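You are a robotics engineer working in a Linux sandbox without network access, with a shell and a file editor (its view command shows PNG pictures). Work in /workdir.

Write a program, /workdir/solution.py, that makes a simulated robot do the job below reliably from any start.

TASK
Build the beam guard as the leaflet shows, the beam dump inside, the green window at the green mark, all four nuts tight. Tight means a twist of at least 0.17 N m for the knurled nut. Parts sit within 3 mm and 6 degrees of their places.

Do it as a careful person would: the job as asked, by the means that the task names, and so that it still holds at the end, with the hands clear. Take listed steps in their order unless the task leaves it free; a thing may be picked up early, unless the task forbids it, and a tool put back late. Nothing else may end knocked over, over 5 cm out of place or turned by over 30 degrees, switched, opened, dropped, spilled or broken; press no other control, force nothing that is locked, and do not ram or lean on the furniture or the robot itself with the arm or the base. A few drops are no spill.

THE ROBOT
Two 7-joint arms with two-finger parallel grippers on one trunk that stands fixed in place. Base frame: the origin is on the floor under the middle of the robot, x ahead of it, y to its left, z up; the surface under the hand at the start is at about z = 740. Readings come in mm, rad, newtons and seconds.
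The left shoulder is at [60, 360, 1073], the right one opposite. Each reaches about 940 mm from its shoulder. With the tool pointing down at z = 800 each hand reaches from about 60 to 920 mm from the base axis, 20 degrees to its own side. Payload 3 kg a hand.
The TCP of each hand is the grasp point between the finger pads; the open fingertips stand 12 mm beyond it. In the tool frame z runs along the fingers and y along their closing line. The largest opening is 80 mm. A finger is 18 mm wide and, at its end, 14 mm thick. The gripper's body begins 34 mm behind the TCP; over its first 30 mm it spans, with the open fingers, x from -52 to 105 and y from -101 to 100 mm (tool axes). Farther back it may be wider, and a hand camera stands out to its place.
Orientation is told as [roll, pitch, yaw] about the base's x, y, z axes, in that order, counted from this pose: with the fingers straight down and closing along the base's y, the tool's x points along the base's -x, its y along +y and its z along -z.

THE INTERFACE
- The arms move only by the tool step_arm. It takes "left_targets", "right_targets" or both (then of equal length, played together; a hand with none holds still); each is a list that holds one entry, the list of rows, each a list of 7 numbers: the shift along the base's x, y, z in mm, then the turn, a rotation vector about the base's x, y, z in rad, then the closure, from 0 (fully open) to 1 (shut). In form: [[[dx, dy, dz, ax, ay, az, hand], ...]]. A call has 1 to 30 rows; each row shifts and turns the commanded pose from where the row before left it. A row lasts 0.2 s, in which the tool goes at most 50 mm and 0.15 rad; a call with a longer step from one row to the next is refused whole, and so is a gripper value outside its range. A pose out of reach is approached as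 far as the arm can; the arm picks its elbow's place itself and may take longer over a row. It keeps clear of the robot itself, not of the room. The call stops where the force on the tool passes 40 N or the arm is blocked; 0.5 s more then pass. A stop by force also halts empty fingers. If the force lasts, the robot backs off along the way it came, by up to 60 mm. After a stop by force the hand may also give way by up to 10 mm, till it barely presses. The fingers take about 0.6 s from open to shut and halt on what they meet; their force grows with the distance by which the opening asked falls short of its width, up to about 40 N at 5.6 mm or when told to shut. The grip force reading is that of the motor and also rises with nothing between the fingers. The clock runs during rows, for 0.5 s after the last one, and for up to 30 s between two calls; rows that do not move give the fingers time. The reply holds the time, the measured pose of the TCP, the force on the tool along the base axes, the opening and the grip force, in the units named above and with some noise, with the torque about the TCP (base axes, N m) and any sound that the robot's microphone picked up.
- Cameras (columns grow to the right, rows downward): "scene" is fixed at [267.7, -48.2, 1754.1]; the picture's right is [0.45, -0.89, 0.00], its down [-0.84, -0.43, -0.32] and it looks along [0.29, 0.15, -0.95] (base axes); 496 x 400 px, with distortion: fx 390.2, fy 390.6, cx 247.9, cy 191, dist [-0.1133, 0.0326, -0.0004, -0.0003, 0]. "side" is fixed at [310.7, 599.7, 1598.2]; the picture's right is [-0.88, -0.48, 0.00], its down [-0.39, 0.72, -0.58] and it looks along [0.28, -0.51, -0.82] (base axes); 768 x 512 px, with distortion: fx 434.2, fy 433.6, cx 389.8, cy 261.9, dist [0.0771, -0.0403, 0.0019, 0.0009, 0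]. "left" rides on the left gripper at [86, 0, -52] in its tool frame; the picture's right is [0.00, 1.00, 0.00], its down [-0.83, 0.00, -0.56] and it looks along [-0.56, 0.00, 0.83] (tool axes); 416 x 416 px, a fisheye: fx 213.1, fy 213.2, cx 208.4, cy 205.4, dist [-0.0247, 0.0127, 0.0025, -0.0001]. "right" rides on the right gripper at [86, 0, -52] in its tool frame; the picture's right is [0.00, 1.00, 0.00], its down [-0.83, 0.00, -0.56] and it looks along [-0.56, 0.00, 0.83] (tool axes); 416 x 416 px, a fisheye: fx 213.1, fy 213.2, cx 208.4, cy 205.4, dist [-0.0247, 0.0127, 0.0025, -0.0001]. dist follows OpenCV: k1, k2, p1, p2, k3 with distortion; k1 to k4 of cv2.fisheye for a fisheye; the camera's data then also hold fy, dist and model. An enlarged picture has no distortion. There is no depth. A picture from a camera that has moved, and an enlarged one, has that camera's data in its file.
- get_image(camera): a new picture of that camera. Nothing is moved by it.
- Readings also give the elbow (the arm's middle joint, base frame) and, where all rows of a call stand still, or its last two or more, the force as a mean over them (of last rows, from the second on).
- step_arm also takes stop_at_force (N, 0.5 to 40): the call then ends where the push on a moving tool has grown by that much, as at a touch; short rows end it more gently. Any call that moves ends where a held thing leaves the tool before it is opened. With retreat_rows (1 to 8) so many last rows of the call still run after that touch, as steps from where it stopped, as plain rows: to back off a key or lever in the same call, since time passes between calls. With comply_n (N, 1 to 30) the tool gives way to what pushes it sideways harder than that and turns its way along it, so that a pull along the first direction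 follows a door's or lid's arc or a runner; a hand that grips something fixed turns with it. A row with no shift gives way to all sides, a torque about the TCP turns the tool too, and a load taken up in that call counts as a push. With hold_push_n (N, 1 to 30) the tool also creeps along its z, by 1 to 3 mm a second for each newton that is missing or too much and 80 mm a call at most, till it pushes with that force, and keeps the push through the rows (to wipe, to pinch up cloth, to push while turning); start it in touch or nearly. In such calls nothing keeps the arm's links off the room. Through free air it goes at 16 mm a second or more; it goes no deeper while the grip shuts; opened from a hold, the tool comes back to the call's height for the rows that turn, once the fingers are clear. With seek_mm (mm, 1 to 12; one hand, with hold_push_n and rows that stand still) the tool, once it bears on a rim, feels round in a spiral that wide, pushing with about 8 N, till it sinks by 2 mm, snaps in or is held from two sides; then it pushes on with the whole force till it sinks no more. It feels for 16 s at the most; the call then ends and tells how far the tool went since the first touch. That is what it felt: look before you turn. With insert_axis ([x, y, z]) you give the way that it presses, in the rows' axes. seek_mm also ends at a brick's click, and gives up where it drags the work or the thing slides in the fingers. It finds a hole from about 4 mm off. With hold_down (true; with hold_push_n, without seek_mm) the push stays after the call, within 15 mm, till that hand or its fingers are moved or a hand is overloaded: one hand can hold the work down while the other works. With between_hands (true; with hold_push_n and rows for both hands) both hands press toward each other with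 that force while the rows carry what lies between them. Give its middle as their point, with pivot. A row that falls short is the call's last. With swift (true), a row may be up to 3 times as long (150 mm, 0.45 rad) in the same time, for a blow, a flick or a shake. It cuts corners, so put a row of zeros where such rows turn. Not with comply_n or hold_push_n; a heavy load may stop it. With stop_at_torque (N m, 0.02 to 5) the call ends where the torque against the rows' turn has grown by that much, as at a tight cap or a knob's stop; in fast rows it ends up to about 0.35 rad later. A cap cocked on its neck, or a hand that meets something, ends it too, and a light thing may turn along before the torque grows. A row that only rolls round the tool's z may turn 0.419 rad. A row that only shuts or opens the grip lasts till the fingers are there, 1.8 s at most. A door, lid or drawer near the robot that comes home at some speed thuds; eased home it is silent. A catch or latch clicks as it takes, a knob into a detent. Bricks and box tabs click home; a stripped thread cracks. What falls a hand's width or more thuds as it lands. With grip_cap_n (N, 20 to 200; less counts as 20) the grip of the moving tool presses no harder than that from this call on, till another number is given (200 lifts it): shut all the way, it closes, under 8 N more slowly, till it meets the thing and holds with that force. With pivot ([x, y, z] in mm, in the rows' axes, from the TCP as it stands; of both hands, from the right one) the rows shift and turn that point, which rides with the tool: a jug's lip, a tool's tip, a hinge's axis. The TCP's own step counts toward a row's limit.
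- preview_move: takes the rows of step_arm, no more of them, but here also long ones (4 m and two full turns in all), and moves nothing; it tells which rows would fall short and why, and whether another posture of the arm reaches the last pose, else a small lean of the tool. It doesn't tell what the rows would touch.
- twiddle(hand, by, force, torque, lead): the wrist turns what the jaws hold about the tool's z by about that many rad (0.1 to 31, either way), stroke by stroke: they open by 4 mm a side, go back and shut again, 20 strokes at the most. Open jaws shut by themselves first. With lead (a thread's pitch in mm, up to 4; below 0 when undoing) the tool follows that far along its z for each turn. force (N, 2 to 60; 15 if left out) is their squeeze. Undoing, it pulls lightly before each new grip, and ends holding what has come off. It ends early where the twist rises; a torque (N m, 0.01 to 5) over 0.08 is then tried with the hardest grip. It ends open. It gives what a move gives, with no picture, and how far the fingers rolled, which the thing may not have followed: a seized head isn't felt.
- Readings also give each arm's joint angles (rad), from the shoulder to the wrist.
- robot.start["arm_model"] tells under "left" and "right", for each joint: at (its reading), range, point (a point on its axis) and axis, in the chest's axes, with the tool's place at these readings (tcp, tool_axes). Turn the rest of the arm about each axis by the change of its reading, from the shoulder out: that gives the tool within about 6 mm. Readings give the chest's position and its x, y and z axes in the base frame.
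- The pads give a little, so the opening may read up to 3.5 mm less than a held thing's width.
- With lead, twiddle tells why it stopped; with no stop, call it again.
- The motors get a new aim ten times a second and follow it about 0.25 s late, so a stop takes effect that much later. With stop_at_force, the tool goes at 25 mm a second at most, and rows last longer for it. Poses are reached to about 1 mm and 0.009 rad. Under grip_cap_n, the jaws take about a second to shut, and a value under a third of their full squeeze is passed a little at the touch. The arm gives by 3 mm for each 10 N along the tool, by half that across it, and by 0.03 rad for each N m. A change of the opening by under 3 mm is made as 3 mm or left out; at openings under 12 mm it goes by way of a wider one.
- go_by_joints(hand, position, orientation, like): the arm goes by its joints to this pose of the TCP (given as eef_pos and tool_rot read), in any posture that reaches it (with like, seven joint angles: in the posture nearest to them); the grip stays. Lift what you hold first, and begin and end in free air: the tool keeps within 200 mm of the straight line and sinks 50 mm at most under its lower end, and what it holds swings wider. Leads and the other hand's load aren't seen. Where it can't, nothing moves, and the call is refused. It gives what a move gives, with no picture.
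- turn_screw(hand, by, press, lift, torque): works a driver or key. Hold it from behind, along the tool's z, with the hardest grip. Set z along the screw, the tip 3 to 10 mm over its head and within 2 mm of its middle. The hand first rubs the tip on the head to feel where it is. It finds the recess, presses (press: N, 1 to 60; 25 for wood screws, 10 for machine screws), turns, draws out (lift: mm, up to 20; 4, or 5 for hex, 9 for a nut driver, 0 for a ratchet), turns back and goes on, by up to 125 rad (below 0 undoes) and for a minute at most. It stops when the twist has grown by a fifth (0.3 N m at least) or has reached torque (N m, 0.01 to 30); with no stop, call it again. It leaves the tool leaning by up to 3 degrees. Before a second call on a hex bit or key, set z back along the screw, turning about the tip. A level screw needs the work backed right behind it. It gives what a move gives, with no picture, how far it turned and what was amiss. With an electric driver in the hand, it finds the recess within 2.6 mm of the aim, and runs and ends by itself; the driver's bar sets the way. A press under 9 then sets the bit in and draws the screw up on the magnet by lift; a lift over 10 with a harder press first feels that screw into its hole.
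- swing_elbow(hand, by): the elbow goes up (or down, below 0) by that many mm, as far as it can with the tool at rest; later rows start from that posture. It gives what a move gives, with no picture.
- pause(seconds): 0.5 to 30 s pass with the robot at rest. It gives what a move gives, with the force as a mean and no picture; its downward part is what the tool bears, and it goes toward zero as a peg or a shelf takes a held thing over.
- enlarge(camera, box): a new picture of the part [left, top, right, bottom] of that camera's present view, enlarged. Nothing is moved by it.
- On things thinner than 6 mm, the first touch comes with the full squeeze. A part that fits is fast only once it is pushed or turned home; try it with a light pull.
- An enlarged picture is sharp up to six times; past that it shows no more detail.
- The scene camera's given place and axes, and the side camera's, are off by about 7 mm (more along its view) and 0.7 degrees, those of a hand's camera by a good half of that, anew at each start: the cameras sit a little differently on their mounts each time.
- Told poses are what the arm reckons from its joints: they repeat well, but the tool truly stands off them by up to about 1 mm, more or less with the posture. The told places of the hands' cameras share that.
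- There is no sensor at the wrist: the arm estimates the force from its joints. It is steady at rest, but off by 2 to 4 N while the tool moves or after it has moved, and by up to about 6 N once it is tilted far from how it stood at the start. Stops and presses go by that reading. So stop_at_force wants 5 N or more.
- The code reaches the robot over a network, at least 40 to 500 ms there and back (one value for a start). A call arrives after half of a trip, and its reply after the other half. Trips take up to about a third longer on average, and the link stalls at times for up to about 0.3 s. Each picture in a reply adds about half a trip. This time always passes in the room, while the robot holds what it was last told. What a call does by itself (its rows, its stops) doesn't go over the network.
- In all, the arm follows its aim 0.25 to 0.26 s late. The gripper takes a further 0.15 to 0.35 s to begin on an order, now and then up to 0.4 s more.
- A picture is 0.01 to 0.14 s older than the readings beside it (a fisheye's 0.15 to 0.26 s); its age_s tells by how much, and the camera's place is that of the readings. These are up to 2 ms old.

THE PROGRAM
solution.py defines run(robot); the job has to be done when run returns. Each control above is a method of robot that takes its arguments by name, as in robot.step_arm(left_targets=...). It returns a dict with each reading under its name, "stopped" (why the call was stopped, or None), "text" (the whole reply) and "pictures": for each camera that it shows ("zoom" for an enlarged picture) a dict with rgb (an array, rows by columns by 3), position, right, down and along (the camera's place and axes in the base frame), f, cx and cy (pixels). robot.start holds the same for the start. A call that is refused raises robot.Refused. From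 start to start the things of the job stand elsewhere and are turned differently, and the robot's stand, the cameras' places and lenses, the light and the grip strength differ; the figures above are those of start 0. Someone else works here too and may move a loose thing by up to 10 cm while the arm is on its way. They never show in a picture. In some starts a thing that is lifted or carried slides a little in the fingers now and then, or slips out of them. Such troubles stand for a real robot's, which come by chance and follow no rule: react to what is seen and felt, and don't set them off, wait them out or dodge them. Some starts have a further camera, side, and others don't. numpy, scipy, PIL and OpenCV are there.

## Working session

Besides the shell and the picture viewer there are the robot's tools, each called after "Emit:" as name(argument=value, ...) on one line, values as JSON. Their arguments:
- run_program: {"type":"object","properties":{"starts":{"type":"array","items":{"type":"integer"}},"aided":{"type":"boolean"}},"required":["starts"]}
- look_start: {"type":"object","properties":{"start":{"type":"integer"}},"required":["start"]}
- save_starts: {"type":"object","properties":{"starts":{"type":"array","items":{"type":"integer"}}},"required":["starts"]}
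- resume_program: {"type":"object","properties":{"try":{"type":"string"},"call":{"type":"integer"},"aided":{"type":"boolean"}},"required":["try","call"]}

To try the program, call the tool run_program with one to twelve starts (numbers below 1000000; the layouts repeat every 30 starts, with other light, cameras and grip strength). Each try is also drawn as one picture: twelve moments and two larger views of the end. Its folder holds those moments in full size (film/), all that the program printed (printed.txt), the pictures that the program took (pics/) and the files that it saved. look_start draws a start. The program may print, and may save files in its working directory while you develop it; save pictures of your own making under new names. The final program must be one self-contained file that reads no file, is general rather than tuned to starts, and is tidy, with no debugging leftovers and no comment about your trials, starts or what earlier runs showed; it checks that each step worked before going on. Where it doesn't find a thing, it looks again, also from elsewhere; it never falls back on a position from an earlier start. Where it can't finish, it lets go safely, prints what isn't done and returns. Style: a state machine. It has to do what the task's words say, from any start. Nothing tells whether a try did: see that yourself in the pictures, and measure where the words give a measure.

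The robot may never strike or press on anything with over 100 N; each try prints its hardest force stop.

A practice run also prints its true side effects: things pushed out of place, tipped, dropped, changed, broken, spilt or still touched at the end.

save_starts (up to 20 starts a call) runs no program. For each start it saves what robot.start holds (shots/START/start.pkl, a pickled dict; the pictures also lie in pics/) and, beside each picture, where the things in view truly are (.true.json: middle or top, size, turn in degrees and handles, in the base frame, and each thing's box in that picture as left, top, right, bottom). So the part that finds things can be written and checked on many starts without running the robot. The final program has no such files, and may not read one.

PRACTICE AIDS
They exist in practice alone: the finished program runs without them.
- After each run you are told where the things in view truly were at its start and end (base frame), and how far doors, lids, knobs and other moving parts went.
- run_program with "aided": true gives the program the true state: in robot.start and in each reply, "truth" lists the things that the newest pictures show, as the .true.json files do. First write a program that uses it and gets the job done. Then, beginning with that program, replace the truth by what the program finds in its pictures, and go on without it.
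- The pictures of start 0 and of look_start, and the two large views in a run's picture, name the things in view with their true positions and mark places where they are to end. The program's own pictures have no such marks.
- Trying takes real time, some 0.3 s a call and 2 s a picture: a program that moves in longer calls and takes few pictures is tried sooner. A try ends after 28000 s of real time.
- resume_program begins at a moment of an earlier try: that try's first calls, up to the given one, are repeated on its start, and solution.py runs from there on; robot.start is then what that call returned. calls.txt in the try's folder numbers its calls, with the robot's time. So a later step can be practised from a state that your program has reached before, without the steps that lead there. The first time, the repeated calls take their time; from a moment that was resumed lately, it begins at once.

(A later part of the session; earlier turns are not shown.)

```bash
cd /workdir; cat src/e_bench.py src/f_plan.py
```

```text
# ---------------------------------------------------------------- what is where

AREA = (220, -600, 960, 520)
MAP_CELL = 4.0


def spread_of(kind, shift, height, lean, turn):
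    return shift, shift, height, lean, lean, turn if kind.period else 0


def bench_colour(view):
    points = level_grid((330, -450, 750, 450), TABLE, 10)
    colours = view.sample(points)[view.shows(points)]
    return np.median(colours[colours @ LIGHT >= np.median(colours @ LIGHT)], 0)


def distinct(found, distance):
    """The poses with the best support among those that lie close together."""
    kept = []
    for pose, support in sorted(found, key=lambda pair: -pair[1]):
        if all(apart(pose, other) > distance for other, _ in kept):
            kept.append((pose, support))
    return kept


def has_colour(view, kind, pose, bench):
    if kind.patch is None:
        return True
    colour = np.median(view.sample(apply(pose, kind.patch[None]))[0], 0) - bench
    if kind is NUT:
        return colour @ DARK > 0.5 and 0 < colour @ BLUE < 0.3 and abs(colour @ GREEN) < 0.15
    return colour @ kind.paint > max(0.2, *(colour @ tone - 0.01 for tone in (RED, GREEN, BLUE)))


def measure(views, kind, guess, reaches, solids):
    """Fits a loose part, which may lie tipped. Of poses that fit about as well, one that is level or shows its top wins."""
    def merit(found):
        pose, support = found
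        return support + 0.06 * (tilt_of(pose) < 1e-4) + 0.04 * np.mean([apply(inv(pose), view.eye)[2] > 0 for view in views])

    def free(start):
        return fit(views, kind.shape, start, spread_of(kind, 10, 10, 0.2, 0.1), reaches, solids)

    found = [free(guess)]
    if tilt_of(guess) < 0.3:
        level, sight = frame(*guess[:3, 3], yaw_of(guess)), unit(views[0].eye - guess[:3, 3])
        found += [fit(views, kind.shape, frame(*sight * up / sight[2]) @ level, spread_of(kind, 10, 5, 0, 0.1), reaches, solids)
                  for up in ((0, 8) if kind is NUT else (0,))]
    if not kind.period:
        if max(support for _, support in found) < 0.75:
            found += [free(frame(*apply(guess, kind.middle), yaw, tilt) @ frame(*-kind.middle))
                      for tilt in (0.8, QUARTER) for yaw in np.arange(8) * np.pi / 4]
        found.append(free(max(found, key=merit)[0] @ (frame(z=-10, pitch=np.pi) if kind is NUT else kind.overturned())))
    pose, support = max(found, key=merit)
    if not kind.period and tilt_of(pose) > 1e-4:
        pose = frame(*pose[:3, 3], np.arctan2(pose[1, 2], pose[0, 2]), tilt_of(pose))
    return pose, support


def likeness(view, kind, solids):
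    """For each pixel, from 0 to 1, how much it looks like this kind of part; NaN where a known thing stands."""
    colour = cv2.GaussianBlur(view.log, (0, 0), 1) - bench_colour(view).astype(np.float32)
    if kind is POST:
        slope = cv2.Sobel(colour @ LIGHT, -1, 1, 0) + 1j * cv2.Sobel(colour @ LIGHT, -1, 0, 1)
        stripes = np.abs(ndimage.gaussian_filter(slope ** 2 / (np.abs(slope) ** 2 + 0.04), 2.5))
        like = np.clip(3 * stripes, 0, 1) * np.clip((0.45 - np.max([colour @ tone for tone in (RED, GREEN, BLUE, YELLOW)], 0)) / 0.1, 0, 1)
    elif kind is NUT:
        like = np.clip((colour @ DARK - 0.5) / 0.4, 0, 1) * (colour @ BLUE < 0.4)
    else:
        like = np.clip((colour @ kind.paint - 0.15) / 0.15, 0, 1) * (colour @ kind.paint >= np.max([colour @ tone for tone in (RED, GREEN, BLUE, YELLOW)], 0))
    hidden = np.zeros(like.shape, np.uint8)
    for solid in solids:
        points = apply(solid.pose, corners(np.add(solid.half, 1)))
        backdrop = solid.half[2] < 0.2 * solid.half[0] and not (kind is NUT and solid.half[0] > 80)
        if not backdrop and apply(inv(view.pose), points)[:, 2].min() > 20:
            cv2.fillConvexPoly(hidden, cv2.convexHull(view.project(points).astype(np.int32)), 1)
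    return np.where(hidden, np.nan, like).astype(np.float32)


def plausible(views, thing, solids):
    """Whether a thing lies on top of the bench, outside the known things and in sight."""
    skin = thing.skin()
    core, middle = thing.middle + 0.7 * (skin - thing.middle), thing.middle[None]
    sights = sum(view.shows(middle)[0] and not any(solid.hides(middle, view.eye)[0] for solid in solids) for view in views)
    return skin[:, 2].min() > TABLE - 5 and sum(np.mean(solid.distance(core) <= 0) for solid in solids) < 0.15 and sights > 0


def hunt(views, kind, area, solids):
    """Finds parts that lie anyhow: carves out the space that looks like the part in all views, lays the part into it in
    many ways, and fits the best of those to the edges. Gives poses with their supports, the best first."""
    grid = np.stack([level_grid(area, z, MAP_CELL) for z in np.arange(TABLE + 2, TABLE + 160, MAP_CELL)], 2)
    seen = []
    for view in views:
        at = view.project(grid.reshape(len(grid), -1, 3)).astype(np.float32) - 0.5
        seen.append(cv2.remap(likeness(view, kind, solids), at, None, cv2.INTER_NEAREST, borderValue=np.nan).reshape(grid.shape[:3]))
    count = np.sum(~np.isnan(seen), 0)
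    hull = np.pad(np.nan_to_num(np.fmin.reduce(seen) + np.nansum(seen, 0) / np.maximum(count, 1)) / 2 * count / (count + 0.3), 50)

    skin = kind.solids[0].skin(max(kind.solids[0].half) / 2.1) - kind.middle
    body = skin - 2 * np.sign(skin) * (np.abs(skin) > 2)
    size = np.clip(np.median(kind.solids[0].half), 8, 25) / MAP_CELL
    blobs = ndimage.gaussian_filter(hull, 0.6 * size) - 0.6 * ndimage.gaussian_filter(hull, 1.5 * size)
    sites = np.argwhere((blobs == ndimage.maximum_filter(blobs, 15)) & (blobs > 0.05))
    turned = np.array([twist([0, 0, 0, *turn]) for turn in Rotation.random(2000 if kind.period else 300, random_state=0).as_rotvec()])
    strides = np.array(hull.strides) // hull.itemsize
    inner, outer = (np.round(points @ turned[:, :3, :3].swapaxes(1, 2) / MAP_CELL).astype(int) @ strides for points in (body, skin + 7 * unit(skin)))
    found = []
    for site in sorted(sites, key=lambda site: -blobs[tuple(site)])[:6]:
        reach = int(norm(skin, axis=1).max() / MAP_CELL / 2) + 3
        cells = site + np.argwhere(np.ones((2 * reach + 1,) * 3)) - reach
        cells = cells[hull[tuple(cells.T)] > 0.4]
        if len(cells) == 0:
            continue
        cells = cells[np.random.default_rng(0).permutation(len(cells))[:600]]
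        scores = np.array([hull.take(cell + inner).mean(1) - 0.3 * hull.take(cell + outer).mean(1) for cell in cells @ strides])
        best, starts = scores.max(0), []
        for _ in range(16):
            i = np.argmax(best)
            starts.append(frame(*grid[0, 0, 0] + (cells[np.argmax(scores[:, i])] - 50) * MAP_CELL) @ turned[i] @ frame(*-kind.middle))
            best[angle_between(turned[:, None], turned[i] @ kind.turns()).min(1) < (0.25 if kind.period else 0.6)] = -1
        fits = [fit(views, kind.shape, start, spread_of(kind, 15, 15, 0.3, 0.3), (8, 6, 4, 3, 2, 1.5), solids) for start in starts]
        pose, support = max(fits, key=lambda pair: pair[1] * plausible(views, Thing(kind, pair[0]), solids))
        if support > 0.25:
            found.append(measure(views, kind, kind.like(pose, np.eye(4)), (3, 2, 1.5), solids))
    return distinct([(pose, support) for pose, support in found if plausible(views, Thing(kind, pose), solids)], 20)


class Bench:
    def __init__(self):
        self.base = None
        self.fitted = {}     # for each filled seat, its part's pose on the base
        self.loose = []
        self.leaflets = []
        self.vain = []       # things that were not there on a closer look
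        self.room = None     # for each cell of the map, the distance to the nearest cell that is not bare bench

    def guard(self, base=None, fitted=None):
        base, fitted = self.base if base is None else base, self.fitted if fitted is None else fitted
        return [Thing(BASE, base), *(Thing(seat.kind, base @ pose) for seat, pose in fitted.items())]

    def solids(self, without=(), guard=None):
        things = [*self.leaflets, *self.loose, *(guard or (self.guard() if self.base is not None else []))]
        wall = [upright(leaflet.pose[0, 3] + 250, 0, TABLE, 1500, 100, 1000) for leaflet in self.leaflets[:1]]
        return wall + [solid for thing in things if thing not in without for solid in thing.solids()]

    def lacking(self, kind):
        return sum(seat.kind is kind and seat not in self.fitted for seat in SEATS) - sum(thing.kind is kind for thing in self.loose)

    def doubts(self, kind, pose):
        return sum(thing.kind is kind and apart(thing.pose, pose) < 20 for thing in self.vain)

    def room_at(self, points):
        cells = np.round((points[..., :2] - AREA[:2]) / MAP_CELL).astype(int)
        return self.room[tuple(np.clip(cells, 0, np.array(self.room.shape) - 1).T)]

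    def find_leaflets(self, views):
        face = np.array([(96.5 * (t - 1), y, 265 * t) for t in np.linspace(0.02, 0.4, 8) for y in np.linspace(-200, 200, 30)])
        tones, found = [bench_colour(view) for view in views], []
        for view in views:
            for guess, _ in scan(view, moved(frame(z=TABLE), LEAFLET.outline), LEAFLET, (650, -900, 1050, 900), 12):
                if abs(yaw_of(guess)) < 0.6:
                    pose, support = fit(views, leaflet_shape, raised(guess, TABLE), (30, 30, 1, 0, 0, 0.1), (30, 20, 12, 8, 5))
                    points = apply(pose, face)[None]
                    colours = np.vstack([(v.sample(points) - tone)[v.shows(points)] for v, tone in zip(views, tones)])
                    card = np.sum((colours @ BLUE > 0.08) & (colours @ LIGHT > -0.25)) / (len(colours) + 20)
                    if card > 0.5 and support > 0.25:
                        found.append((pose, support * card))
        self.leaflets = [Thing(LEAFLET, pose) for pose, _ in sorted(distinct(found, 400), key=lambda pair: abs(pair[0][1, 3]))]

    def map_room(self, views):
        grid, bare = level_grid(AREA, TABLE, MAP_CELL), False
        for view in views:
            colour = view.sample(grid, 1.0) - bench_colour(view)
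            bare |= (np.abs(colour @ BLUE) < 0.1) & (np.abs(colour @ GREEN) < 0.07) & (colour @ LIGHT > -0.6) & view.shows(grid)
        self.room = cv2.distanceTransform(bare.astype(np.uint8), cv2.DIST_L2, 5) * MAP_CELL

    def fit_base(self, views, guess, reaches, fitted=None):
        """Fits the base, leaving out the edges that its own parts hide."""
        guess = at_height(guess, PLATE_TOP)
        parts = [solid for thing in self.guard(guess, fitted)[1:] for solid in thing.solids()]
        spread = spread_of(BASE, 2 * reaches[0], 1.5, 0, 0.03 * reaches[0])
        return fit(views, base_shape, guess, spread, reaches, parts)

    def find_base(self, views):
        """Looks for the base where it was, and failing that all over the bench."""
        pose, support = (None, 0) if self.base is None else self.fit_base(views, self.base, (20, 10, 6, 4))
        if support < 0.5:
            guesses = [guess for view in views for guess, _ in scan(view, moved(frame(z=PLATE_TOP), BASE.outline), BASE, AREA, 2)]
            found = [self.fit_base(views, guess @ turn, (10, 6, 4)) for guess in guesses for turn in QUARTERS]
            pose, support = max([(pose, support), *found], key=lambda pair: pair[1])
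        if support < 0.35:
            raise Setback("the base is not to be seen")
        self.base = pose

    def sightings(self, view, kind, count, solids):
        """The parts of one kind that a view may show standing on the bench, each with its support."""
        found, tone = [], bench_colour(view)
        for guess, _ in scan(view, moved(frame(z=kind.top), kind.outline), kind, AREA, count):
            guess = raised(guess, kind.top)
            middle = guess[None, :3, 3]
            hidden = any(solid.hides(middle, view.eye)[0] for solid in solids)
            if not hidden and np.abs(apply(inv(self.base), middle)[0, :2]).max() > 88 and not self.doubts(kind, guess):
                found.append(fit([view], kind.shape, guess, spread_of(kind, 10, 3, 0, 0.1), (6, 4, 2.5, 1.5), solids))
        return [(pose, support) for pose, support in found if support > kind.sure and has_colour(view, kind, pose, tone)]

    def find_parts(self, views):
        self.loose = []
        for kind in PARTS:
            wanted, solids = self.lacking(kind), self.solids()
            seen = [pair for view in views for pair in self.sightings(view, kind, 2 * wanted + 8, solids)] if wanted else []
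            votes = [(pose, sum(support ** 2 for other, support in seen if apart(pose, other) < 18)) for pose, _ in distinct(seen, 20)]
            for guess, _ in distinct(votes, 20)[:wanted]:
                pose, support = measure(views, kind, guess, (6, 4, 2.5, 1.5), solids)
                self.loose.append(Thing(kind, pose if support > kind.sure else guess))

    def strays(self, views, kind, area, least):
        """Parts that lie anyhow in the area and are not known yet, the likeliest first."""
        found = [(pose, support * 0.7 ** self.doubts(kind, pose)) for pose, support in hunt(views, kind, area, self.solids())]
        return [Thing(kind, pose) for pose, support in distinct(found, 20) if support > least]


# ---------------------------------------------------------------- what to move next, and how

CLEARANCE = 3.5
LEANS = [side * lean for lean in (0.2, 0.45, 0.7, 0.9, 1.1, 1.3, 1.5, 2.05, 2.25, 2.45, 2.7) for side in (1, -1)]
FINISHED = {seat: seat.pose for seat in SEATS}


@dataclass
class Errand:
    """One arm takes one thing from its origin to a target, which is a seat or a free spot on the bench."""
    thing: Thing
    arm: Arm
    grip: np.ndarray
    origin: np.ndarray
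    target: np.ndarray
    strain: float
    seat: Seat
    place: np.ndarray        # the target as a pose on the base


def clearance(points, solids):
    """The least distance between the points and the solids, up to 30."""
    low, high, least = points.min(0), points.max(0), 30
    for solid in solids:
        middle, extent = solid.pose[:3, 3], np.abs(solid.pose[:3, :3]) @ solid.half + least
        if (low < middle + extent).all() and (middle - extent < high).all():
            least = solid.distance(points[points[:, 2] < middle[2] + extent[2]]).min(initial=least)
    return least


def sunk(hand, gap):
    """By how much the hand is too low over the bench."""
    height = hand_skin(gap) @ hand[2, :3] + hand[2, 3] - TABLE
    return max(1.5 - height.min(), 11 - height[:len(HAND_SKIN)].min(), 0)


def easiest(errands):
    return min((errand for errand in errands if errand and errand.strain < np.inf), key=lambda errand: errand.strain, default=None)


class Planner:
    def __init__(self, bench, arms):
        self.bench, self.arms = bench, arms
        self.failed = []     # poses of a hand that led to a setback

    def strain(self, arm, hand, gap, rise, solids):
        """How awkward a pose of the hand is; infinite if it is out of reach or too close to something."""
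        slack = min(arm.slack(hand), arm.slack(backed(hand, rise))) if tilt_of(hand) < 1.15 else -1
        if slack < 0 or sunk(hand, gap) > 0.5:
            return np.inf
        skin = apply(hand, hand_skin(gap))
        free, height = clearance(skin, solids), skin[:, 2] - TABLE
        if free >= CLEARANCE and abs(hand[2, 1]) > 0.1:
            free = min(free, *(clearance(apply(backed(hand, way), hand_skin(gap)), solids) for way in (20, 45)))
        if free < CLEARANCE:
            return np.inf
        clutter = sum(np.mean(self.bench.room_at(skin[height < limit]) == 0) for limit in (20, 75) if height.min() < limit)
        failures = sum(apart(hand, other) < 30 and angle_between(hand, other) < 0.4 for other in self.failed)
        return 40 / (min(slack, 150) + 10) + 20 / free + 4 * tilt_of(hand) + 3 * clutter + 3 * failures

    def errand(self, thing, targets, leans, seat=None):
        """The easiest way to bring the thing to one of the targets, if there is one."""
        kind, options, solids = thing.kind, [], self.bench.solids([thing])
        gap, origins = kind.opening, thing.pose @ kind.turns()
        rise, hover = (seat.entry + 10, 0) if seat else (40, 0 if kind.period else 25)
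        for arm, grip in product(self.arms, map(kind.grip, leans)):
            if clearance(apply(grip, hand_skin(gap)), kind.solids) < 1:
                continue
            hands = [raised(hand, min(sunk(hand, gap), 7 if kind is NUT else 3)) for hand in origins @ grip]
            taking = [self.strain(arm, hand, gap, 45, solids) + 8 * abs(hand[2, 1]) for hand in hands]
            i = np.argmin(taking)
            if taking[i] < np.inf:
                grip = inv(origins[i]) @ hands[i]
                lifts = [min(sunk(pose @ grip, gap), hover) for pose in targets]
                placing = [self.strain(arm, raised(pose @ grip, lift), gap, rise, solids) + 3 * tilt_of(pose) + 0.15 * lift
                           for pose, lift in zip(targets, lifts)]
                j = np.argmin(placing)
                target = raised(targets[j], lifts[j])
                options.append(Errand(thing, arm, grip, origins[i], target, taking[i] + placing[j], seat, inv(self.bench.base) @ target))
        return easiest(options)

    def fitting(self, things, seats, leans=(0,)):
        return easiest(self.errand(thing, self.bench.base @ raised(seat.pose, seat.thread) @ thing.kind.turns(), leans, seat)
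                       for thing, seat in product(things, seats))

    def free_spots(self, thing, radius):
        """Bare places clear of the finished guard: the roomiest ones between the arms, and the nearest ones."""
        bench = self.bench
        spots = level_grid((330, -450, 820, 450), TABLE, 10).reshape(-1, 3)
        spots = spots[bench.room_at(spots) > radius + 20]
        solids = bench.solids([thing], bench.guard(fitted=FINISHED))
        low, high = (np.min([solid.distance(spots + (0, 0, z)) for solid in solids], 0) for z in (5, 115))
        slack = np.array([230 - np.abs(norm(spots[:, :2] - arm.shoulder[:2], axis=1) - 530) for arm in self.arms])
        room, way = np.minimum(low, 60) + np.minimum(high, 120), norm((spots - thing.middle)[:, :2], axis=1)
        found = []
        for score, reach, count in ((room - 0.05 * way, slack.min(0), 3), (room - way, slack.max(0), 1)):
            best = [i for i in np.argsort(-score) if low[i] > radius + 25 and way[i] > 40 and reach[i] > 0][:200]
            found.append([pose for pose, _ in distinct([(frame(*spots[i]), score[i]) for i in best], 60)[:count]])
        return found

    def resting(self, thing, tips):
        """An errand that takes the thing to a free spot and lets it go there, tipped by one of these angles."""
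        kind = thing.kind
        rests = [Thing(kind, frame(yaw=yaw, pitch=tip) @ frame(*-kind.middle)) for yaw in np.arange(12) * np.pi / 6 for tip in tips]
        poses = [raised(rest.pose, 3 - rest.skin()[:, 2].min()) for rest in rests]
        for spots in filter(None, self.free_spots(thing, np.abs(rests[0].skin()[:, :2]).max())):
            targets = [spot @ pose for spot in spots for pose in poses]
            if errand := self.errand(thing, targets, (0,)) or self.errand(thing, targets, LEANS):
                return errand
        return None

    def shifting(self, things):
        """An errand that stands one of the things on a free spot, or else lays it there on its side to be stood up later.
        A round part may be let go a little tipped or raised, as it rights itself."""
        for thing in things:
            if thing.kind in (PANEL, WINDOW) or (thing.shifted and not thing.tipped):
                continue
            errand = self.resting(thing, (0, 0.3, -0.3) if thing.tipped and not thing.kind.period else (0,))
            if not errand and thing.tipped and (not thing.shifted or tilt_of(thing.pose) > 2.3):
                errand = self.resting(thing, (QUARTER, -QUARTER))
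            if errand:
                return errand
        return None

    def awkward_nuts(self):
        """The loose nuts that could not be taken straight from above once the guard stands."""
        bench = self.bench
        solids = bench.solids(bench.loose, bench.guard(fitted=FINISHED))
        return [thing for thing in bench.loose if thing.kind is NUT
                and (thing.tipped or min(self.strain(arm, thing.pose @ turn @ NUT.grip(0), NUT.opening + 6, 40, solids)
                                                      for arm in self.arms for turn in NUT.turns()) == np.inf)]

    def blockers(self, things):
        """The taller loose things round these, the nearest first."""
        near = [(norm(other.middle - thing.middle), other) for thing in things for other in self.bench.loose
                if other.corners()[:, 2].max() > thing.corners()[:, 2].max() + 20]
        return [other for distance, other in sorted(near, key=lambda pair: pair[0]) if distance < 135]

    def next_errand(self, seats):
        """Clears awkward nuts and fallen parts while that is easy, fills one of the seats, or else makes room for that."""
        things = [thing for thing in self.bench.loose if thing.kind is seats[0].kind]
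        fallen = [thing for thing in things if thing.tipped]
        return (self.shifting(self.awkward_nuts()) or self.fitting(fallen, seats) or self.shifting(fallen)
                or self.fitting(things, seats) or self.fitting(things, seats, LEANS[:2]) or self.shifting(things)
                or self.shifting(self.blockers(things)) or self.fitting(things, seats, LEANS))

    def sweep(self, arm, nut, solids):
        """The widest range of yaws through which the hand can turn a nut on its rod, as its first and last pose."""
        hand = raised(frame(*nut[:3, 3]), 2)
        poses = [hand @ frame(yaw=arm.middle_yaw(hand) + roll) for roll in np.linspace(1, -1, 21) * (arm.roll_limit - 0.05)]
        runs = [list(run) for free, run in groupby(poses, lambda pose: self.strain(arm, pose, NUT.opening, 40, solids) < np.inf) if free]
        return max(runs, key=len, default=[])

    def pull_needed(self):
        """How far the base has to come nearer for the arms to reach its farthest rod."""
        hands = [frame(*apply(self.bench.base, [x, y, 245])) for x, y in RODS]
        slack = min(max(arm.slack(hand @ frame(yaw=arm.middle_yaw(hand))) for arm in self.arms) for hand in hands)
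        return min(22 - slack, 44) if slack < 8 else 0

    def in_front_of_base(self, distance):
        solids = Thing(BASE, frame(-distance) @ self.bench.base).solids()
        return [thing for thing in self.bench.loose if clearance(thing.skin(), solids) < 8]
```

```bash
cd /workdir; cat src/g_job.py src/z_dev.py
```

```text
# ---------------------------------------------------------------- the job

OVERHEAD = TABLE + 157      # above this, only the leaflets and the wall are in the way
LOOKOUT = TABLE + 240
FINE = (3, 2, 1.2, 0.8, 0.5)
TRIALS = [(0, 0), (0, 0), (0, 0.9), (0, -0.9), (1.2, 0), (-1.2, 0), (1.2, 1.6), (-1.2, -1.6), (-1.2, 1.6), (1.2, -1.6)]
PATIENCE = 20               # so many plans and setbacks in a row may pass without progress


class State(Enum):
    SURVEY = auto()
    SEARCH = auto()
    PLAN = auto()
    PULL = auto()
    PICK = auto()
    SET_DOWN = auto()
    INSERT = auto()
    CHECK = auto()
    TIGHTEN = auto()
    RECOVER = auto()
    DONE = auto()


class Job:
    def __init__(self, robot):
        self.robot = robot
        self.arms = [Arm(robot, "left"), Arm(robot, "right")]
        self.bench = Bench()
        self.planner = Planner(self.bench, self.arms)
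        self.errand = None
        self.unchecked = None       # the errand whose part may be in its seat now
        self.leads = []             # missing parts, each at a place where it may be
        self.sighted_by = None      # the arm that measured the base last
        self.tightened = dict.fromkeys(STEPS[-1], 0)
        self.surveys = 0
        self.pulled = False

    def run(self):
        state, best, stalled = State.SURVEY, 0, 0
        while state is not State.DONE and stalled < PATIENCE:
            try:
                state = getattr(self, state.name.lower())()
            except (Setback, self.robot.Refused) as trouble:
                print(f"{state.name}: {trouble}")
                state = State.RECOVER
            progress = len(self.bench.fitted) + sum(self.tightened.values())
            stalled = 0 if progress > best else stalled + (state in (State.PLAN, State.RECOVER))
            best = max(best, progress)
        self.finish()

    # ------------------------------------------------ getting about

    def travel(self, arm, goal):
        """Goes up and across, as low as is clear, and ends over the goal."""
        skin, solids = arm.skin(), self.bench.solids()
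        floor = OVERHEAD - min((skin @ pose[2, :3]).min() for pose in (arm.aim, goal))
        end = at_height(goal, max(floor, goal[2, 3]))
        routes = [[arm.aim, *(arm.within_reach(at_height(pose, max(z, pose[2, 3]))) for pose in (arm.aim, end)), end]
                  for z in (floor, max(floor, TABLE + 290), TABLE + 390)]
        route = max(routes, key=lambda route: min(12, *(clearance(apply(pose, skin), solids) for a, b in zip(route[1:], route[2:])
                                                        for pose in arm.path(a, b, 20, 0.2))))
        for pose in route[1:-1]:
            if norm(pose - arm.aim) > 1 and norm(pose - end) > 0.01:
                arm.move(pose)
        arm.move(end, rest=2)

    def park(self, arm):
        place = frame(400, 590 * arm.outward, TABLE + 360)
        if apart(arm.pose, place) > 20:
            self.travel(arm, place)
            arm.raise_elbow()

    def clear_way(self, arm):
        for other in self.arms:
            if other is not arm:
                self.park(other)

    def look_out(self, arm, hand, height=LOOKOUT):
        """Takes the hand, upright, to a height over a pose, or as near as it reaches."""
        self.travel(arm, arm.within_reach(frame(*hand[:2, 3], height, yaw_of(hand))))

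    # ------------------------------------------------ measuring

    def calibrate(self, arm):
        base, views = at_height(self.bench.base, PLATE_TOP), []
        self.clear_way(arm)
        for roll, aside in ((2.0, 0), (0.7, 60), (0.7, -60), (-0.7, 0), (-2.0, 0)):
            yaw = arm.middle_yaw(base) + roll * arm.outward
            self.look_out(arm, frame(*base[:3, 3], yaw) @ frame(30, aside), TABLE + 280)
            views.append(arm.look(apply(base, corners((88, 88, 0))), 20))
        mount, base, support = fit_mount(views, base_shape, base)
        if support < 0.4:
            raise Setback("the base is not where it was seen")
        arm.mount, arm.calibrated, self.bench.base, self.sighted_by = mount, True, base, arm

    def sight_base(self, arm, detail=None, fitted=None):
        """Measures the base anew from where the hand is, with a close view of the given point."""
        bench = self.bench
        views = [arm.look(Thing(BASE, bench.base).corners(), 10)]
        if detail is not None:
            views.append(arm.look(detail[None], 22))
        pose, support = bench.fit_base(views, bench.base, (6, 4, *FINE), fitted)
        if support < 0.35:
            raise Setback("the base is not where it was seen")
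        bench.base, self.sighted_by = pose, arm

    def sight_load(self, arm):
        """Measures how far the held part has slid in the fingers and, where that is plain to see, how it has swung."""
        kind, guess = arm.load.kind, arm.pose @ arm.load.pose
        view = arm.look(Thing(kind, guess).corners(), 15)
        view.screen = arm.solids(load=False)
        found, turn = [], 0.01 if kind.period else 0
        for slid in (0, 4, 8, 12, 16):
            pose, support = fit([view], kind.shape, raised(guess, -slid), (0.4, 0.5, 6, 0.005, 0.004, turn), FINE)
            found.append((pose, support - 0.003 * slid))
        for slid, swing in product((0, 8), (-0.3, -0.12, 0, 0.12, 0.3)):
            start = raised(arm.pose @ frame(pitch=swing) @ arm.load.pose, -slid)
            pose, support = fit([view], kind.shape, start, (4, 0.5, 6, 0.005, 0.1, turn), (5, *FINE))
            found.append((pose, support - 0.12))
        pose, support = max(found, key=lambda pair: pair[1])
        if support < kind.sure - 0.05:
            raise Setback(f"the {kind.name} does not sit in the fingers as it should")
        arm.load.pose = inv(view.hand) @ pose

    def sight_loose(self, errand, views, reaches):
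        """Measures the errand's part. Tells whether it lies as planned; if it is gone, it is to be searched for."""
        bench, thing, kind = self.bench, errand.thing, errand.thing.kind
        solids = bench.solids([thing])
        pose, support = measure(views, kind, thing.pose, reaches, solids)
        _, latest = fit(views[-1:], kind.shape, pose, spread_of(kind, 0.5, 0.5, 0, 0), reaches[-1:], solids)
        if support < kind.sure or latest < 0.8 * kind.sure:
            print(f"The {kind.name} is not where it was seen.")
            bench.loose.remove(thing)
            bench.vain.append(thing)
            self.leads.append(thing)
            return False
        thing.pose, planned = pose, errand.origin
        errand.origin = kind.like(pose, planned)
        return norm((errand.origin - planned)[:3, 3]) < 5 and angle_between(errand.origin, planned) < 0.15

    def step_aside(self, arm, distance):
        """Moves the hand sideways for a second angle of view, to the side with more reach."""
        self.travel(arm, max((arm.aim @ frame(0, side * distance) for side in (1, -1)), key=lambda pose: min(arm.slack(pose), 50) - pose[0, 3] / 99))

    def sight_seat(self, arm, seat, guess):
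        """Measures a part on the base from two places over it. Gives its pose on the base, or None if it is not there."""
        bench = self.bench
        self.sight_base(arm, fitted={**bench.fitted, seat: guess})
        part = Thing(seat.kind, bench.base @ guess)
        top = part.corners()[part.corners()[:, 2] > part.pose[2, 3] - 40]
        views = [arm.look(top, 15)]
        self.step_aside(arm, 80)
        views.append(arm.look(top, 15))
        others = bench.guard(fitted={other: pose for other, pose in bench.fitted.items() if other is not seat})
        solids = [solid for thing in others for solid in thing.solids()]
        pose, support = max((fit(views, seat.kind.shape, raised(part.pose, up), spread_of(seat.kind, 2, 6, 0, 0.04), FINE, solids)
                             for up in (0, -3, 5)), key=lambda pair: pair[1])
        return inv(bench.base) @ pose if support > seat.kind.sure else None

    # ------------------------------------------------ states

    def survey(self):
        """Looks over the bench from four places, which differ each time."""
        bench, shots, known = self.bench, [], self.bench.loose
        dx, dy = 50 * np.sin(2.0 * self.surveys), 60 * np.sin(1.3 * self.surveys)
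        self.surveys += 1
        for x, arm in product((436, 680), self.arms):
            self.look_out(arm, frame(x + dx, 215 * arm.outward + dy), TABLE + 390)
            shots.append((arm, arm.overview()))
        views = [view for _, view in shots]
        bench.find_leaflets(views)
        bench.find_base(views)
        self.sighted_by = None
        for arm in self.arms:
            if not arm.calibrated:
                self.calibrate(arm)
        for arm, view in shots:
            view.pose = view.hand @ arm.mount
        bench.find_leaflets(views)
        bench.map_room(views)
        bench.find_parts(views)
        self.leads = [thing for thing in known if all(apart(thing.pose, other.pose) > 20 for other in bench.loose)]
        for kind in filter(bench.lacking, PARTS):
            self.leads += bench.strays(views, kind, AREA, 0.15)[:bench.lacking(kind) + 1]
        return State.PLAN

    def search(self):
        """Looks from four sides round a place where a missing part may be."""
        bench, lead, views = self.bench, self.leads.pop(0), []
        x, y, _ = lead.middle
        place = frame(x, y, TABLE + 300)
        arm = min(self.arms, key=lambda arm: abs(norm(place[:2, 3] - arm.shoulder[:2]) - 480))
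        self.clear_way(arm)
        arm.open_to(80)
        for roll in (2.2, 0.75, -0.75, -2.2):
            self.look_out(arm, place @ frame(yaw=arm.middle_yaw(place) + roll * arm.outward) @ frame(-90), place[2, 3])
            views.append(arm.overview())
        found = bench.strays(views, lead.kind, (x - 220, y - 220, x + 220, y + 220), lead.kind.sure)
        bench.loose += found[:1]
        if not found:
            bench.vain.append(lead)
            self.leads = [other for other in self.leads if other.kind is not lead.kind or apart(other.pose, lead.pose) > 60]
        return State.PLAN

    def plan(self):
        bench, self.errand = self.bench, None
        self.leads = [lead for lead in self.leads if bench.lacking(lead.kind)]
        if self.unchecked:
            return State.CHECK
        if self.leads:
            return State.SEARCH
        if not self.pulled and not bench.fitted and (distance := self.planner.pull_needed()):
            self.errand = self.planner.shifting(self.planner.in_front_of_base(distance))
            return State.PICK if self.errand else State.PULL
        if any(seat in bench.fitted and not rounds for seat, rounds in self.tightened.items()):
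            return State.TIGHTEN
        for step in STEPS:
            if seats := [seat for seat in step if seat not in bench.fitted]:
                self.errand = self.planner.next_errand(seats)
                if self.errand is None:
                    raise Setback(f"no {seats[0].kind.name} is to be had")
                return State.PICK
        return State.TIGHTEN if min(self.tightened.values()) < 2 else State.DONE

    def pull(self):
        """Draws the bare base into reach with the shut fingers in its round pocket."""
        bench = self.bench
        start, distance = bench.base, self.planner.pull_needed()
        hands = [(arm, frame(*start[:2, 3], PLATE_TOP + 8.5, yaw_of(start)) @ turn) for arm in self.arms for turn in QUARTERS]
        arm, hand = min(hands, key=lambda pair: self.planner.strain(*pair, 0, 40, bench.solids()[:-5] + Thing(BASE, start).solids()[1:]))
        self.clear_way(arm)
        self.look_out(arm, hand)
        self.sight_base(arm)
        hand = bench.base @ inv(start) @ hand
        arm.open_to(0)
        arm.move(raised(hand, 15), step=12)
        if arm.feel(hand, 7) > 2:
            raise Setback("the fingers missed the pocket")
        self.pulled = True
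        arm.move(frame(-distance - 5) @ hand, step=3, stop_at_force=30)
        arm.move(frame(5) @ arm.aim)
        bench.base = frame(*(arm.pose - hand)[:2, 3]) @ bench.base
        self.look_out(arm, arm.aim)
        arm.open_to(80)
        self.sight_base(arm)
        return State.PLAN

    def pick(self):
        errand, bench = self.errand, self.bench
        arm, thing, kind = errand.arm, errand.thing, errand.thing.kind
        self.clear_way(arm)
        if errand.seat and self.sighted_by is not arm:
            self.look_out(arm, frame(*bench.base[:3, 3], yaw_of(errand.target @ errand.grip)))
            self.sight_base(arm)
        self.look_out(arm, errand.origin @ errand.grip)
        arm.open_to(kind.opening)
        views = [arm.look(thing.corners(), 20)]
        self.step_aside(arm, 70)
        views.append(arm.look(thing.corners(), 20))
        if not self.sight_loose(errand, views, (8, 5, 3, 2, 1.2)):
            return State.PLAN
        near = backed(errand.origin @ errand.grip, 45)
        self.travel(arm, near)
        if arm.feel(near, 14, step=12) > 3:
            raise Setback("the hand met something on its way down")
        arm.settle(near)
        if not self.sight_loose(errand, [views[1], arm.look(thing.corners(), 10)], FINE):
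            return State.PLAN
        hand = errand.origin @ errand.grip
        arm.settle(backed(hand, min(kind.depth + 20 + 15 * thing.tipped, 45)))
        if arm.feel(hand, 7) > 3:
            raise Setback(f"the fingers met something beside the {kind.name}")
        hold = inv(arm.pose) @ errand.origin
        arm.open_to(0)
        if not arm.holds(kind):
            raise Setback(f"the fingers did not close on the {kind.name}")
        bench.loose.remove(thing)
        arm.load = Thing(kind, hold)
        arm.move(raised(arm.aim, 30), step=8)
        return State.INSERT if errand.seat else State.SET_DOWN

    def put(self, arm, aim, entry, trials):
        """Lowers the held part to the pose that aim() gives, feeling round for the way in. Tells whether it got there."""
        for offset in trials:
            target = aim()
            self.sight_load(arm)
            hand = target @ frame(*offset) @ inv(arm.load.pose)
            arm.move(raised(hand, entry + 10), step=12)
            arm.settle(raised(hand, entry + 5))
            above = arm.feel(raised(hand, -3), 7) - 3
            if above < min(entry / 2, 9):
                return True
            print(f"The {arm.load.kind.name} stops {above:.0f} mm over its place.")
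            if offset is not trials[-1]:
                arm.move(raised(arm.aim, max(entry + 10 - above, 10)), step=10)
        return False

    def let_go(self, arm):
        arm.open_to(arm.load.kind.opening)
        arm.move(backed(arm.aim, 30), step=10)

    def put_loose(self, arm, target):
        def aim():
            self.travel(arm, target @ inv(arm.load.pose))
            return target

        thing = Thing(arm.load.kind, target, shifted=True)
        self.put(arm, aim, 25, TRIALS[1:4])
        self.let_go(arm)
        if tilt_of(target) < 0.5:
            thing.pose = frame(*thing.middle[:2], thing.kind.top, yaw_of(target))
        self.bench.loose.append(thing)

    def set_down(self):
        self.put_loose(self.errand.arm, raised(self.errand.target, -3))
        return State.PLAN

    def insert(self):
        def aim():
            self.travel(arm, bench.base @ place @ inv(arm.load.pose))
            self.sight_base(arm, apply(bench.base, [*place[:2, 3], ROD_TOP - 5]) if seat.kind in (POST, NUT) else None)
            return bench.base @ place

        bench, arm, seat, place = self.bench, self.errand.arm, self.errand.seat, self.errand.place
        if not self.put(arm, aim, seat.entry, TRIALS):
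            raise Setback(f"the {seat.kind.name} does not go in")
        self.unchecked = self.errand
        self.let_go(arm)
        return State.CHECK

    def check(self):
        """Looks whether the part is in its seat. If it sits badly it counts as loose, to be taken again."""
        errand, bench = self.unchecked, self.bench
        arm, seat, guess = errand.arm, errand.seat, errand.place
        self.clear_way(arm)
        self.look_out(arm, bench.base @ guess @ errand.grip)
        pose = self.sight_seat(arm, seat, guess)
        self.unchecked = None
        if pose is None:
            self.leads.insert(0, Thing(seat.kind, bench.base @ guess))
            return State.PLAN
        error = untwist(inv(guess) @ pose)
        if norm(error[:2]) < (4 if seat.kind in (PANEL, WINDOW) else 2.5) and error[2] < 2.5 and abs(error[5]) < 0.09:
            bench.fitted[seat] = pose
        else:
            bench.loose.append(Thing(seat.kind, bench.base @ pose))
        return State.PLAN

    def tighten(self):
        """Turns a nut down stroke by stroke, until it has withstood the twist twice and is seen to sit on the roof."""
        bench = self.bench
        seat = min((seat for seat in self.tightened if seat in bench.fitted), key=self.tightened.get)
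        solids = bench.solids(guard=bench.guard(fitted={other: pose for other, pose in bench.fitted.items() if other is not seat}))
        nut = bench.base @ bench.fitted[seat]
        arm, sweep = max(((arm, self.planner.sweep(arm, nut, solids)) for arm in self.arms),
                         key=lambda pair: len(pair[1]) + 6 * (pair[0] is self.sighted_by))
        if len(sweep) < 3:
            raise Setback("there is no room to turn a nut")
        self.clear_way(arm)
        self.look_out(arm, sweep[0], OVERHEAD + 30)
        arm.open_to(NUT.opening)
        self.sight_nut(arm, seat, 0)
        nut = bench.base @ bench.fitted[seat]
        first = raised(frame(*nut[:3, 3], yaw_of(sweep[0])), 2)
        stroke = arm.roll(sweep[0]) - arm.roll(sweep[-1])
        self.travel(arm, first)
        arm.settle(raised(first, 20))
        if arm.feel(first, 7) > 3:
            raise Setback("the fingers met something beside the nut")
        left, held, turned = max(bench.fitted[seat][2, 3] - seat.pose[2, 3], 0), self.tightened[seat], 0.0
        while held < 2 and turned < 2 * np.pi * (left + 2.5):
            arm.move(raised(first, -min(turned / (2 * np.pi), left)))
            arm.open_to(0)
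            if not arm.holds(NUT):
                raise Setback("the fingers did not close on the nut")
            start, limit = arm.roll(arm.pose), float(np.clip(0.01 * arm.squeeze, 0.2, 0.25))
            stopped = arm.move(arm.aim @ frame(yaw=-min(stroke, 1.2) if held else -stroke), turn=0.06 if held else 0.41, stop_at_torque=limit)
            held = held + 1 if stopped else 0
            turned += start - arm.roll(arm.pose)
            arm.open_to(NUT.opening)
            arm.move(arm.aim @ frame(yaw=start - arm.roll(arm.aim)), turn=0.41)
        self.look_out(arm, arm.aim, OVERHEAD + 30)
        self.sight_nut(arm, seat, left)
        tight = held == 2 and bench.fitted[seat][2, 3] < seat.pose[2, 3] + 2
        self.tightened[seat] = self.tightened[seat] + 1 if tight else 0
        return State.PLAN

    def sight_nut(self, arm, seat, sunk):
        pose = self.sight_seat(arm, seat, raised(self.bench.fitted[seat], -sunk))
        if pose is None:
            raise Setback("a nut is not to be seen on its rod")
        self.bench.fitted[seat] = pose

    def recover(self):
        """Puts back what is still held, notes where a part fell, and takes the hands up."""
        errand, fallen = self.errand, None
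        for arm in self.arms:
            if arm.load and arm.holds(arm.load.kind):
                self.put_loose(arm, errand.origin)
            if arm.load:
                fallen = Thing(arm.load.kind, arm.pose @ arm.load.pose)
                self.leads += [fallen, errand.thing]
            if arm.closure == 1:
                arm.open_to(max(arm.gap + 14, 18))
            self.park(arm)
            arm.open_to(80)
        if fallen:
            self.unchecked = errand if errand.seat and apart(fallen.pose, errand.target) < 25 else None
            return State.PLAN
        if errand:
            self.planner.failed += [errand.origin @ errand.grip, errand.target @ errand.grip]
        self.errand = None
        return State.SURVEY

    def finish(self):
        try:
            self.recover()
        except (Setback, self.robot.Refused) as trouble:
            print(f"The hands could not be cleared: {trouble}")
        undone = [f"{seat.kind.name} not fitted" for seat in SEATS if seat not in self.bench.fitted]
        undone += ["nut not tight" for seat, rounds in self.tightened.items() if seat in self.bench.fitted and not rounds]
        print("Not done: " + ", ".join(undone) if undone else "The beam guard is built and its nuts are tight.")


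def run(robot):
    Job(robot).run()


# ======== development only
import pickle, time, traceback, sys
np.set_printoptions(suppress=True,precision=2,linewidth=200)
def S(p): return np.r_[p[:3,3],np.degrees(Rotation.from_matrix(p[:3,:3]).as_euler('xyz'))]
class Rec:
    def __init__(s,robot):
        s.robot=robot; s.start=robot.start; s.Refused=robot.Refused; s.log=[]; s.tag=None; s.n=0; s.t=0; s.q7=9
    def __getattr__(s,name):
        def call(**k):
            d=inject(s,k) if name=='step_arm' else getattr(s.robot,name)(**k); s.n+=1; s.t=d.get('time_s',s.t)
            e={a:b for a,b in d.items() if a!='pictures'}
            e['pictures']={c:{**p,'rgb':cv2.imencode('.jpg',p['rgb'],[1,95])[1]} for c,p in d.get('pictures',{}).items()}
            s.log.append((s.tag,name,k,e))
            if d.get('stopped') and 'asked' not in d['stopped']: note('STOP',d['stopped'][:150])
            for l in d['text'].split('\n'):
                if l.lower().startswith(('sound','heard','micro')) or 'thud' in l or 'crack' in l: note('SOUND',l[:100])
            return d
        return call
MODE=0
MODES={1:{'post':.6,'beam dump':.8},2:{'nut':.6,'roof':.7},3:{'blue panel':.5,'green window':.6},4:{'post':.35,'beam dump':.5,'nut':.35,'roof':.4}}
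ODDS=MODES.get(MODE,{}); RNG=None; JOB=None; CARRY=[None,None]
def inject(s,k):
    side='left' if 'left_targets' in k else 'right'; arm=JOB.arms[side=='right']
    if not arm.load or not ODDS or ('left_targets' in k and 'right_targets' in k): return s.robot.step_arm(**k)
    if CARRY[0] is not arm.load:
        CARRY[:]=arm.load,(int(RNG.integers(6,24)) if RNG.random()<ODDS.get(arm.load.kind.name,0)*(.3 if JOB.errand.thing.tipped or JOB.errand.thing.shifted else 1) else 10**6)
    rows=k[side+'_targets'][0]
    if len(rows)<CARRY[1] or 'stop_at_force' in k:
        CARRY[1]-=len(rows)*('stop_at_force' not in k); return s.robot.step_arm(**k)
    c=1-(arm.load.kind.width+5)/80; n=max(CARRY[1],1); CARRY[1]=10**6
    s.robot.step_arm(**{side+'_targets':[rows[:n]+[r[:6]+[c] for r in rows[n:n+1]]+[[0]*6+[c]]*5]})
    d=s.robot.step_arm(**{side+'_targets':[[[0]*6+[1]]]}); note('INJECT',arm.load.kind.name,d[side+'_eef_pos']); return d
REC=None; LINES=[]; FITS=[]
def note(*a): LINES.append(f'{REC.n} {REC.t:.0f} '+' '.join(map(str,a)))
_print=print
def print(*a): note('PRINT',*a); _print(*a)
def _wrap(cls,name,after):
    f=getattr(cls,name)
    def g(self,*a,**k):
        r=f(self,*a,**k); after(self,r,*a,**k); return r
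    setattr(cls,name,g)
def _state(name):
    f=getattr(Job,name)
    def g(self):
        REC.tag=name; e=self.errand
        if name!='plan': note('==',name.upper(),*((e.thing.kind.name,e.arm.side,S(e.origin),'->',S(e.target),f'strain {e.strain:.1f}') if name=='pick' else ()))
        pickle.dump(dict(n=REC.n,state=name,bench=dict(base=self.bench.base,fitted=[(SEATS.index(s),p) for s,p in self.bench.fitted.items()],loose=[(t.kind.name,t.pose) for t in self.bench.loose],leaflets=[t.pose for t in self.bench.leaflets],room=self.bench.room.astype(np.uint8) if name=='plan' and self.bench.room is not None else None),leads=[(t.kind.name,t.pose) for t in self.leads],mounts=[a.mount for a in self.arms]),open('states.pkl','ab'))
        return f(self)
    setattr(Job,name,g)
for _n in State:
    if hasattr(Job,_n.name.lower()): _state(_n.name.lower())
def _win(s,v,*a): v.n=REC.n; REC.log[-1][3]['mount']=s.mount; REC.log[-1][3]['hand']=v.hand
_wrap(Arm,'window',_win)
_wrap(Arm,'feel',lambda s,r,*a,**k:note(f'   feel {r:.1f}',np.array(REC.log[-1][3][s.side+'_ft_force'])))
def _mv(s,r,*a,**k):
    if 'stop_at_torque' in k: e=REC.log[-1][3]; note('   stroke',r,f'roll {s.roll(s.pose):.2f} q7 {e[s.side+"_joint angles"][6]} z {s.pose[2,3]:.1f} gap {s.gap} grip {e[s.side+"_grasp_force"]}',np.array(e[s.side+'_ft_force']))
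_wrap(Arm,'move',_mv)
_wrap(Job,'calibrate',lambda s,r,arm:note('   mount',arm.side,S(inv(MOUNT)@arm.mount),S(s.bench.base)))
_wrap(Bench,'find_parts',lambda s,r,v:note('   parts',*[f'{t.kind.name[-4:]}{S(t.pose)[[0,1,2,4]].round().astype(int)}' for t in s.loose],'leaf',*[S(t.pose)[[0,1,5]].round() for t in s.leaflets]))
_wrap(Bench,'strays',lambda s,r,v,k,*a:note('   strays',k.name,*[f'{t.middle.round()}{S(t.pose)[3:].round()}' for t in r[:3]]))
_hunt=hunt
def hunt(*a):
    t=time.process_time(); r=_hunt(*a); note('   hunt',*[f'{s:.2f}' for p,s in r],f'{time.process_time()-t:.0f}s'); return r
_fit=fit; _best={}
def fit(views,shape,guess,spread,reaches,solids=()):
    r=_fit(views,shape,guess,spread,reaches,solids)
    if r[1]>=_best.get(shape,(0,0,0,-1))[3]: _best[shape]=([getattr(v,'n',None) for v in views],guess,r[0],r[1],list(solids)+views[-1].screen)
    return r
def _sight(name):
    f=getattr(Job,name)
    def g(self,arm,*a,**kw):
        _best.clear()
        try: return f(self,arm,*a,**kw)
        finally:
            for k in (BASE,DUMP,POST,PANEL,WINDOW,ROOF,NUT):
                if k.shape in _best and (k is not BASE or name=='sight_base'):
                    ns,gs,p,s,sol=_best[k.shape]; FITS.append((name,k.name,ns,p,s,[(x.pose,x.half,x.radius) for x in sol]))
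                    note('  ',name[6:],k.name[-4:],f'{s:.2f}',*((S(arm.load.pose) if arm.load else 0,) if name=='sight_load' else (S(inv(self.bench.base)@p),) if name=='sight_seat' else (S(p)[[0,1,2,4,5]],'d',S(inv(gs)@p)[[0,1,2,5]])))
    setattr(Job,name,g)
for _n in ('sight_base','sight_load','sight_loose','sight_seat'): _sight(_n)
def run(robot):
    global REC,JOB,RNG
    REC=Rec(robot); note('odds',ODDS); RNG=np.random.default_rng(int(robot.start['pictures']['scene']['rgb'].sum()))
    try: JOB=Job(REC); JOB.run()
    except Exception: note(traceback.format_exc()); _print(traceback.format_exc()[-600:])
    finally:
        pickle.dump(REC.log,open('log.pkl','wb')); pickle.dump(FITS,open('fits.pkl','wb')); open('notes.txt','w').write('\n'.join(LINES)+'\n')
```

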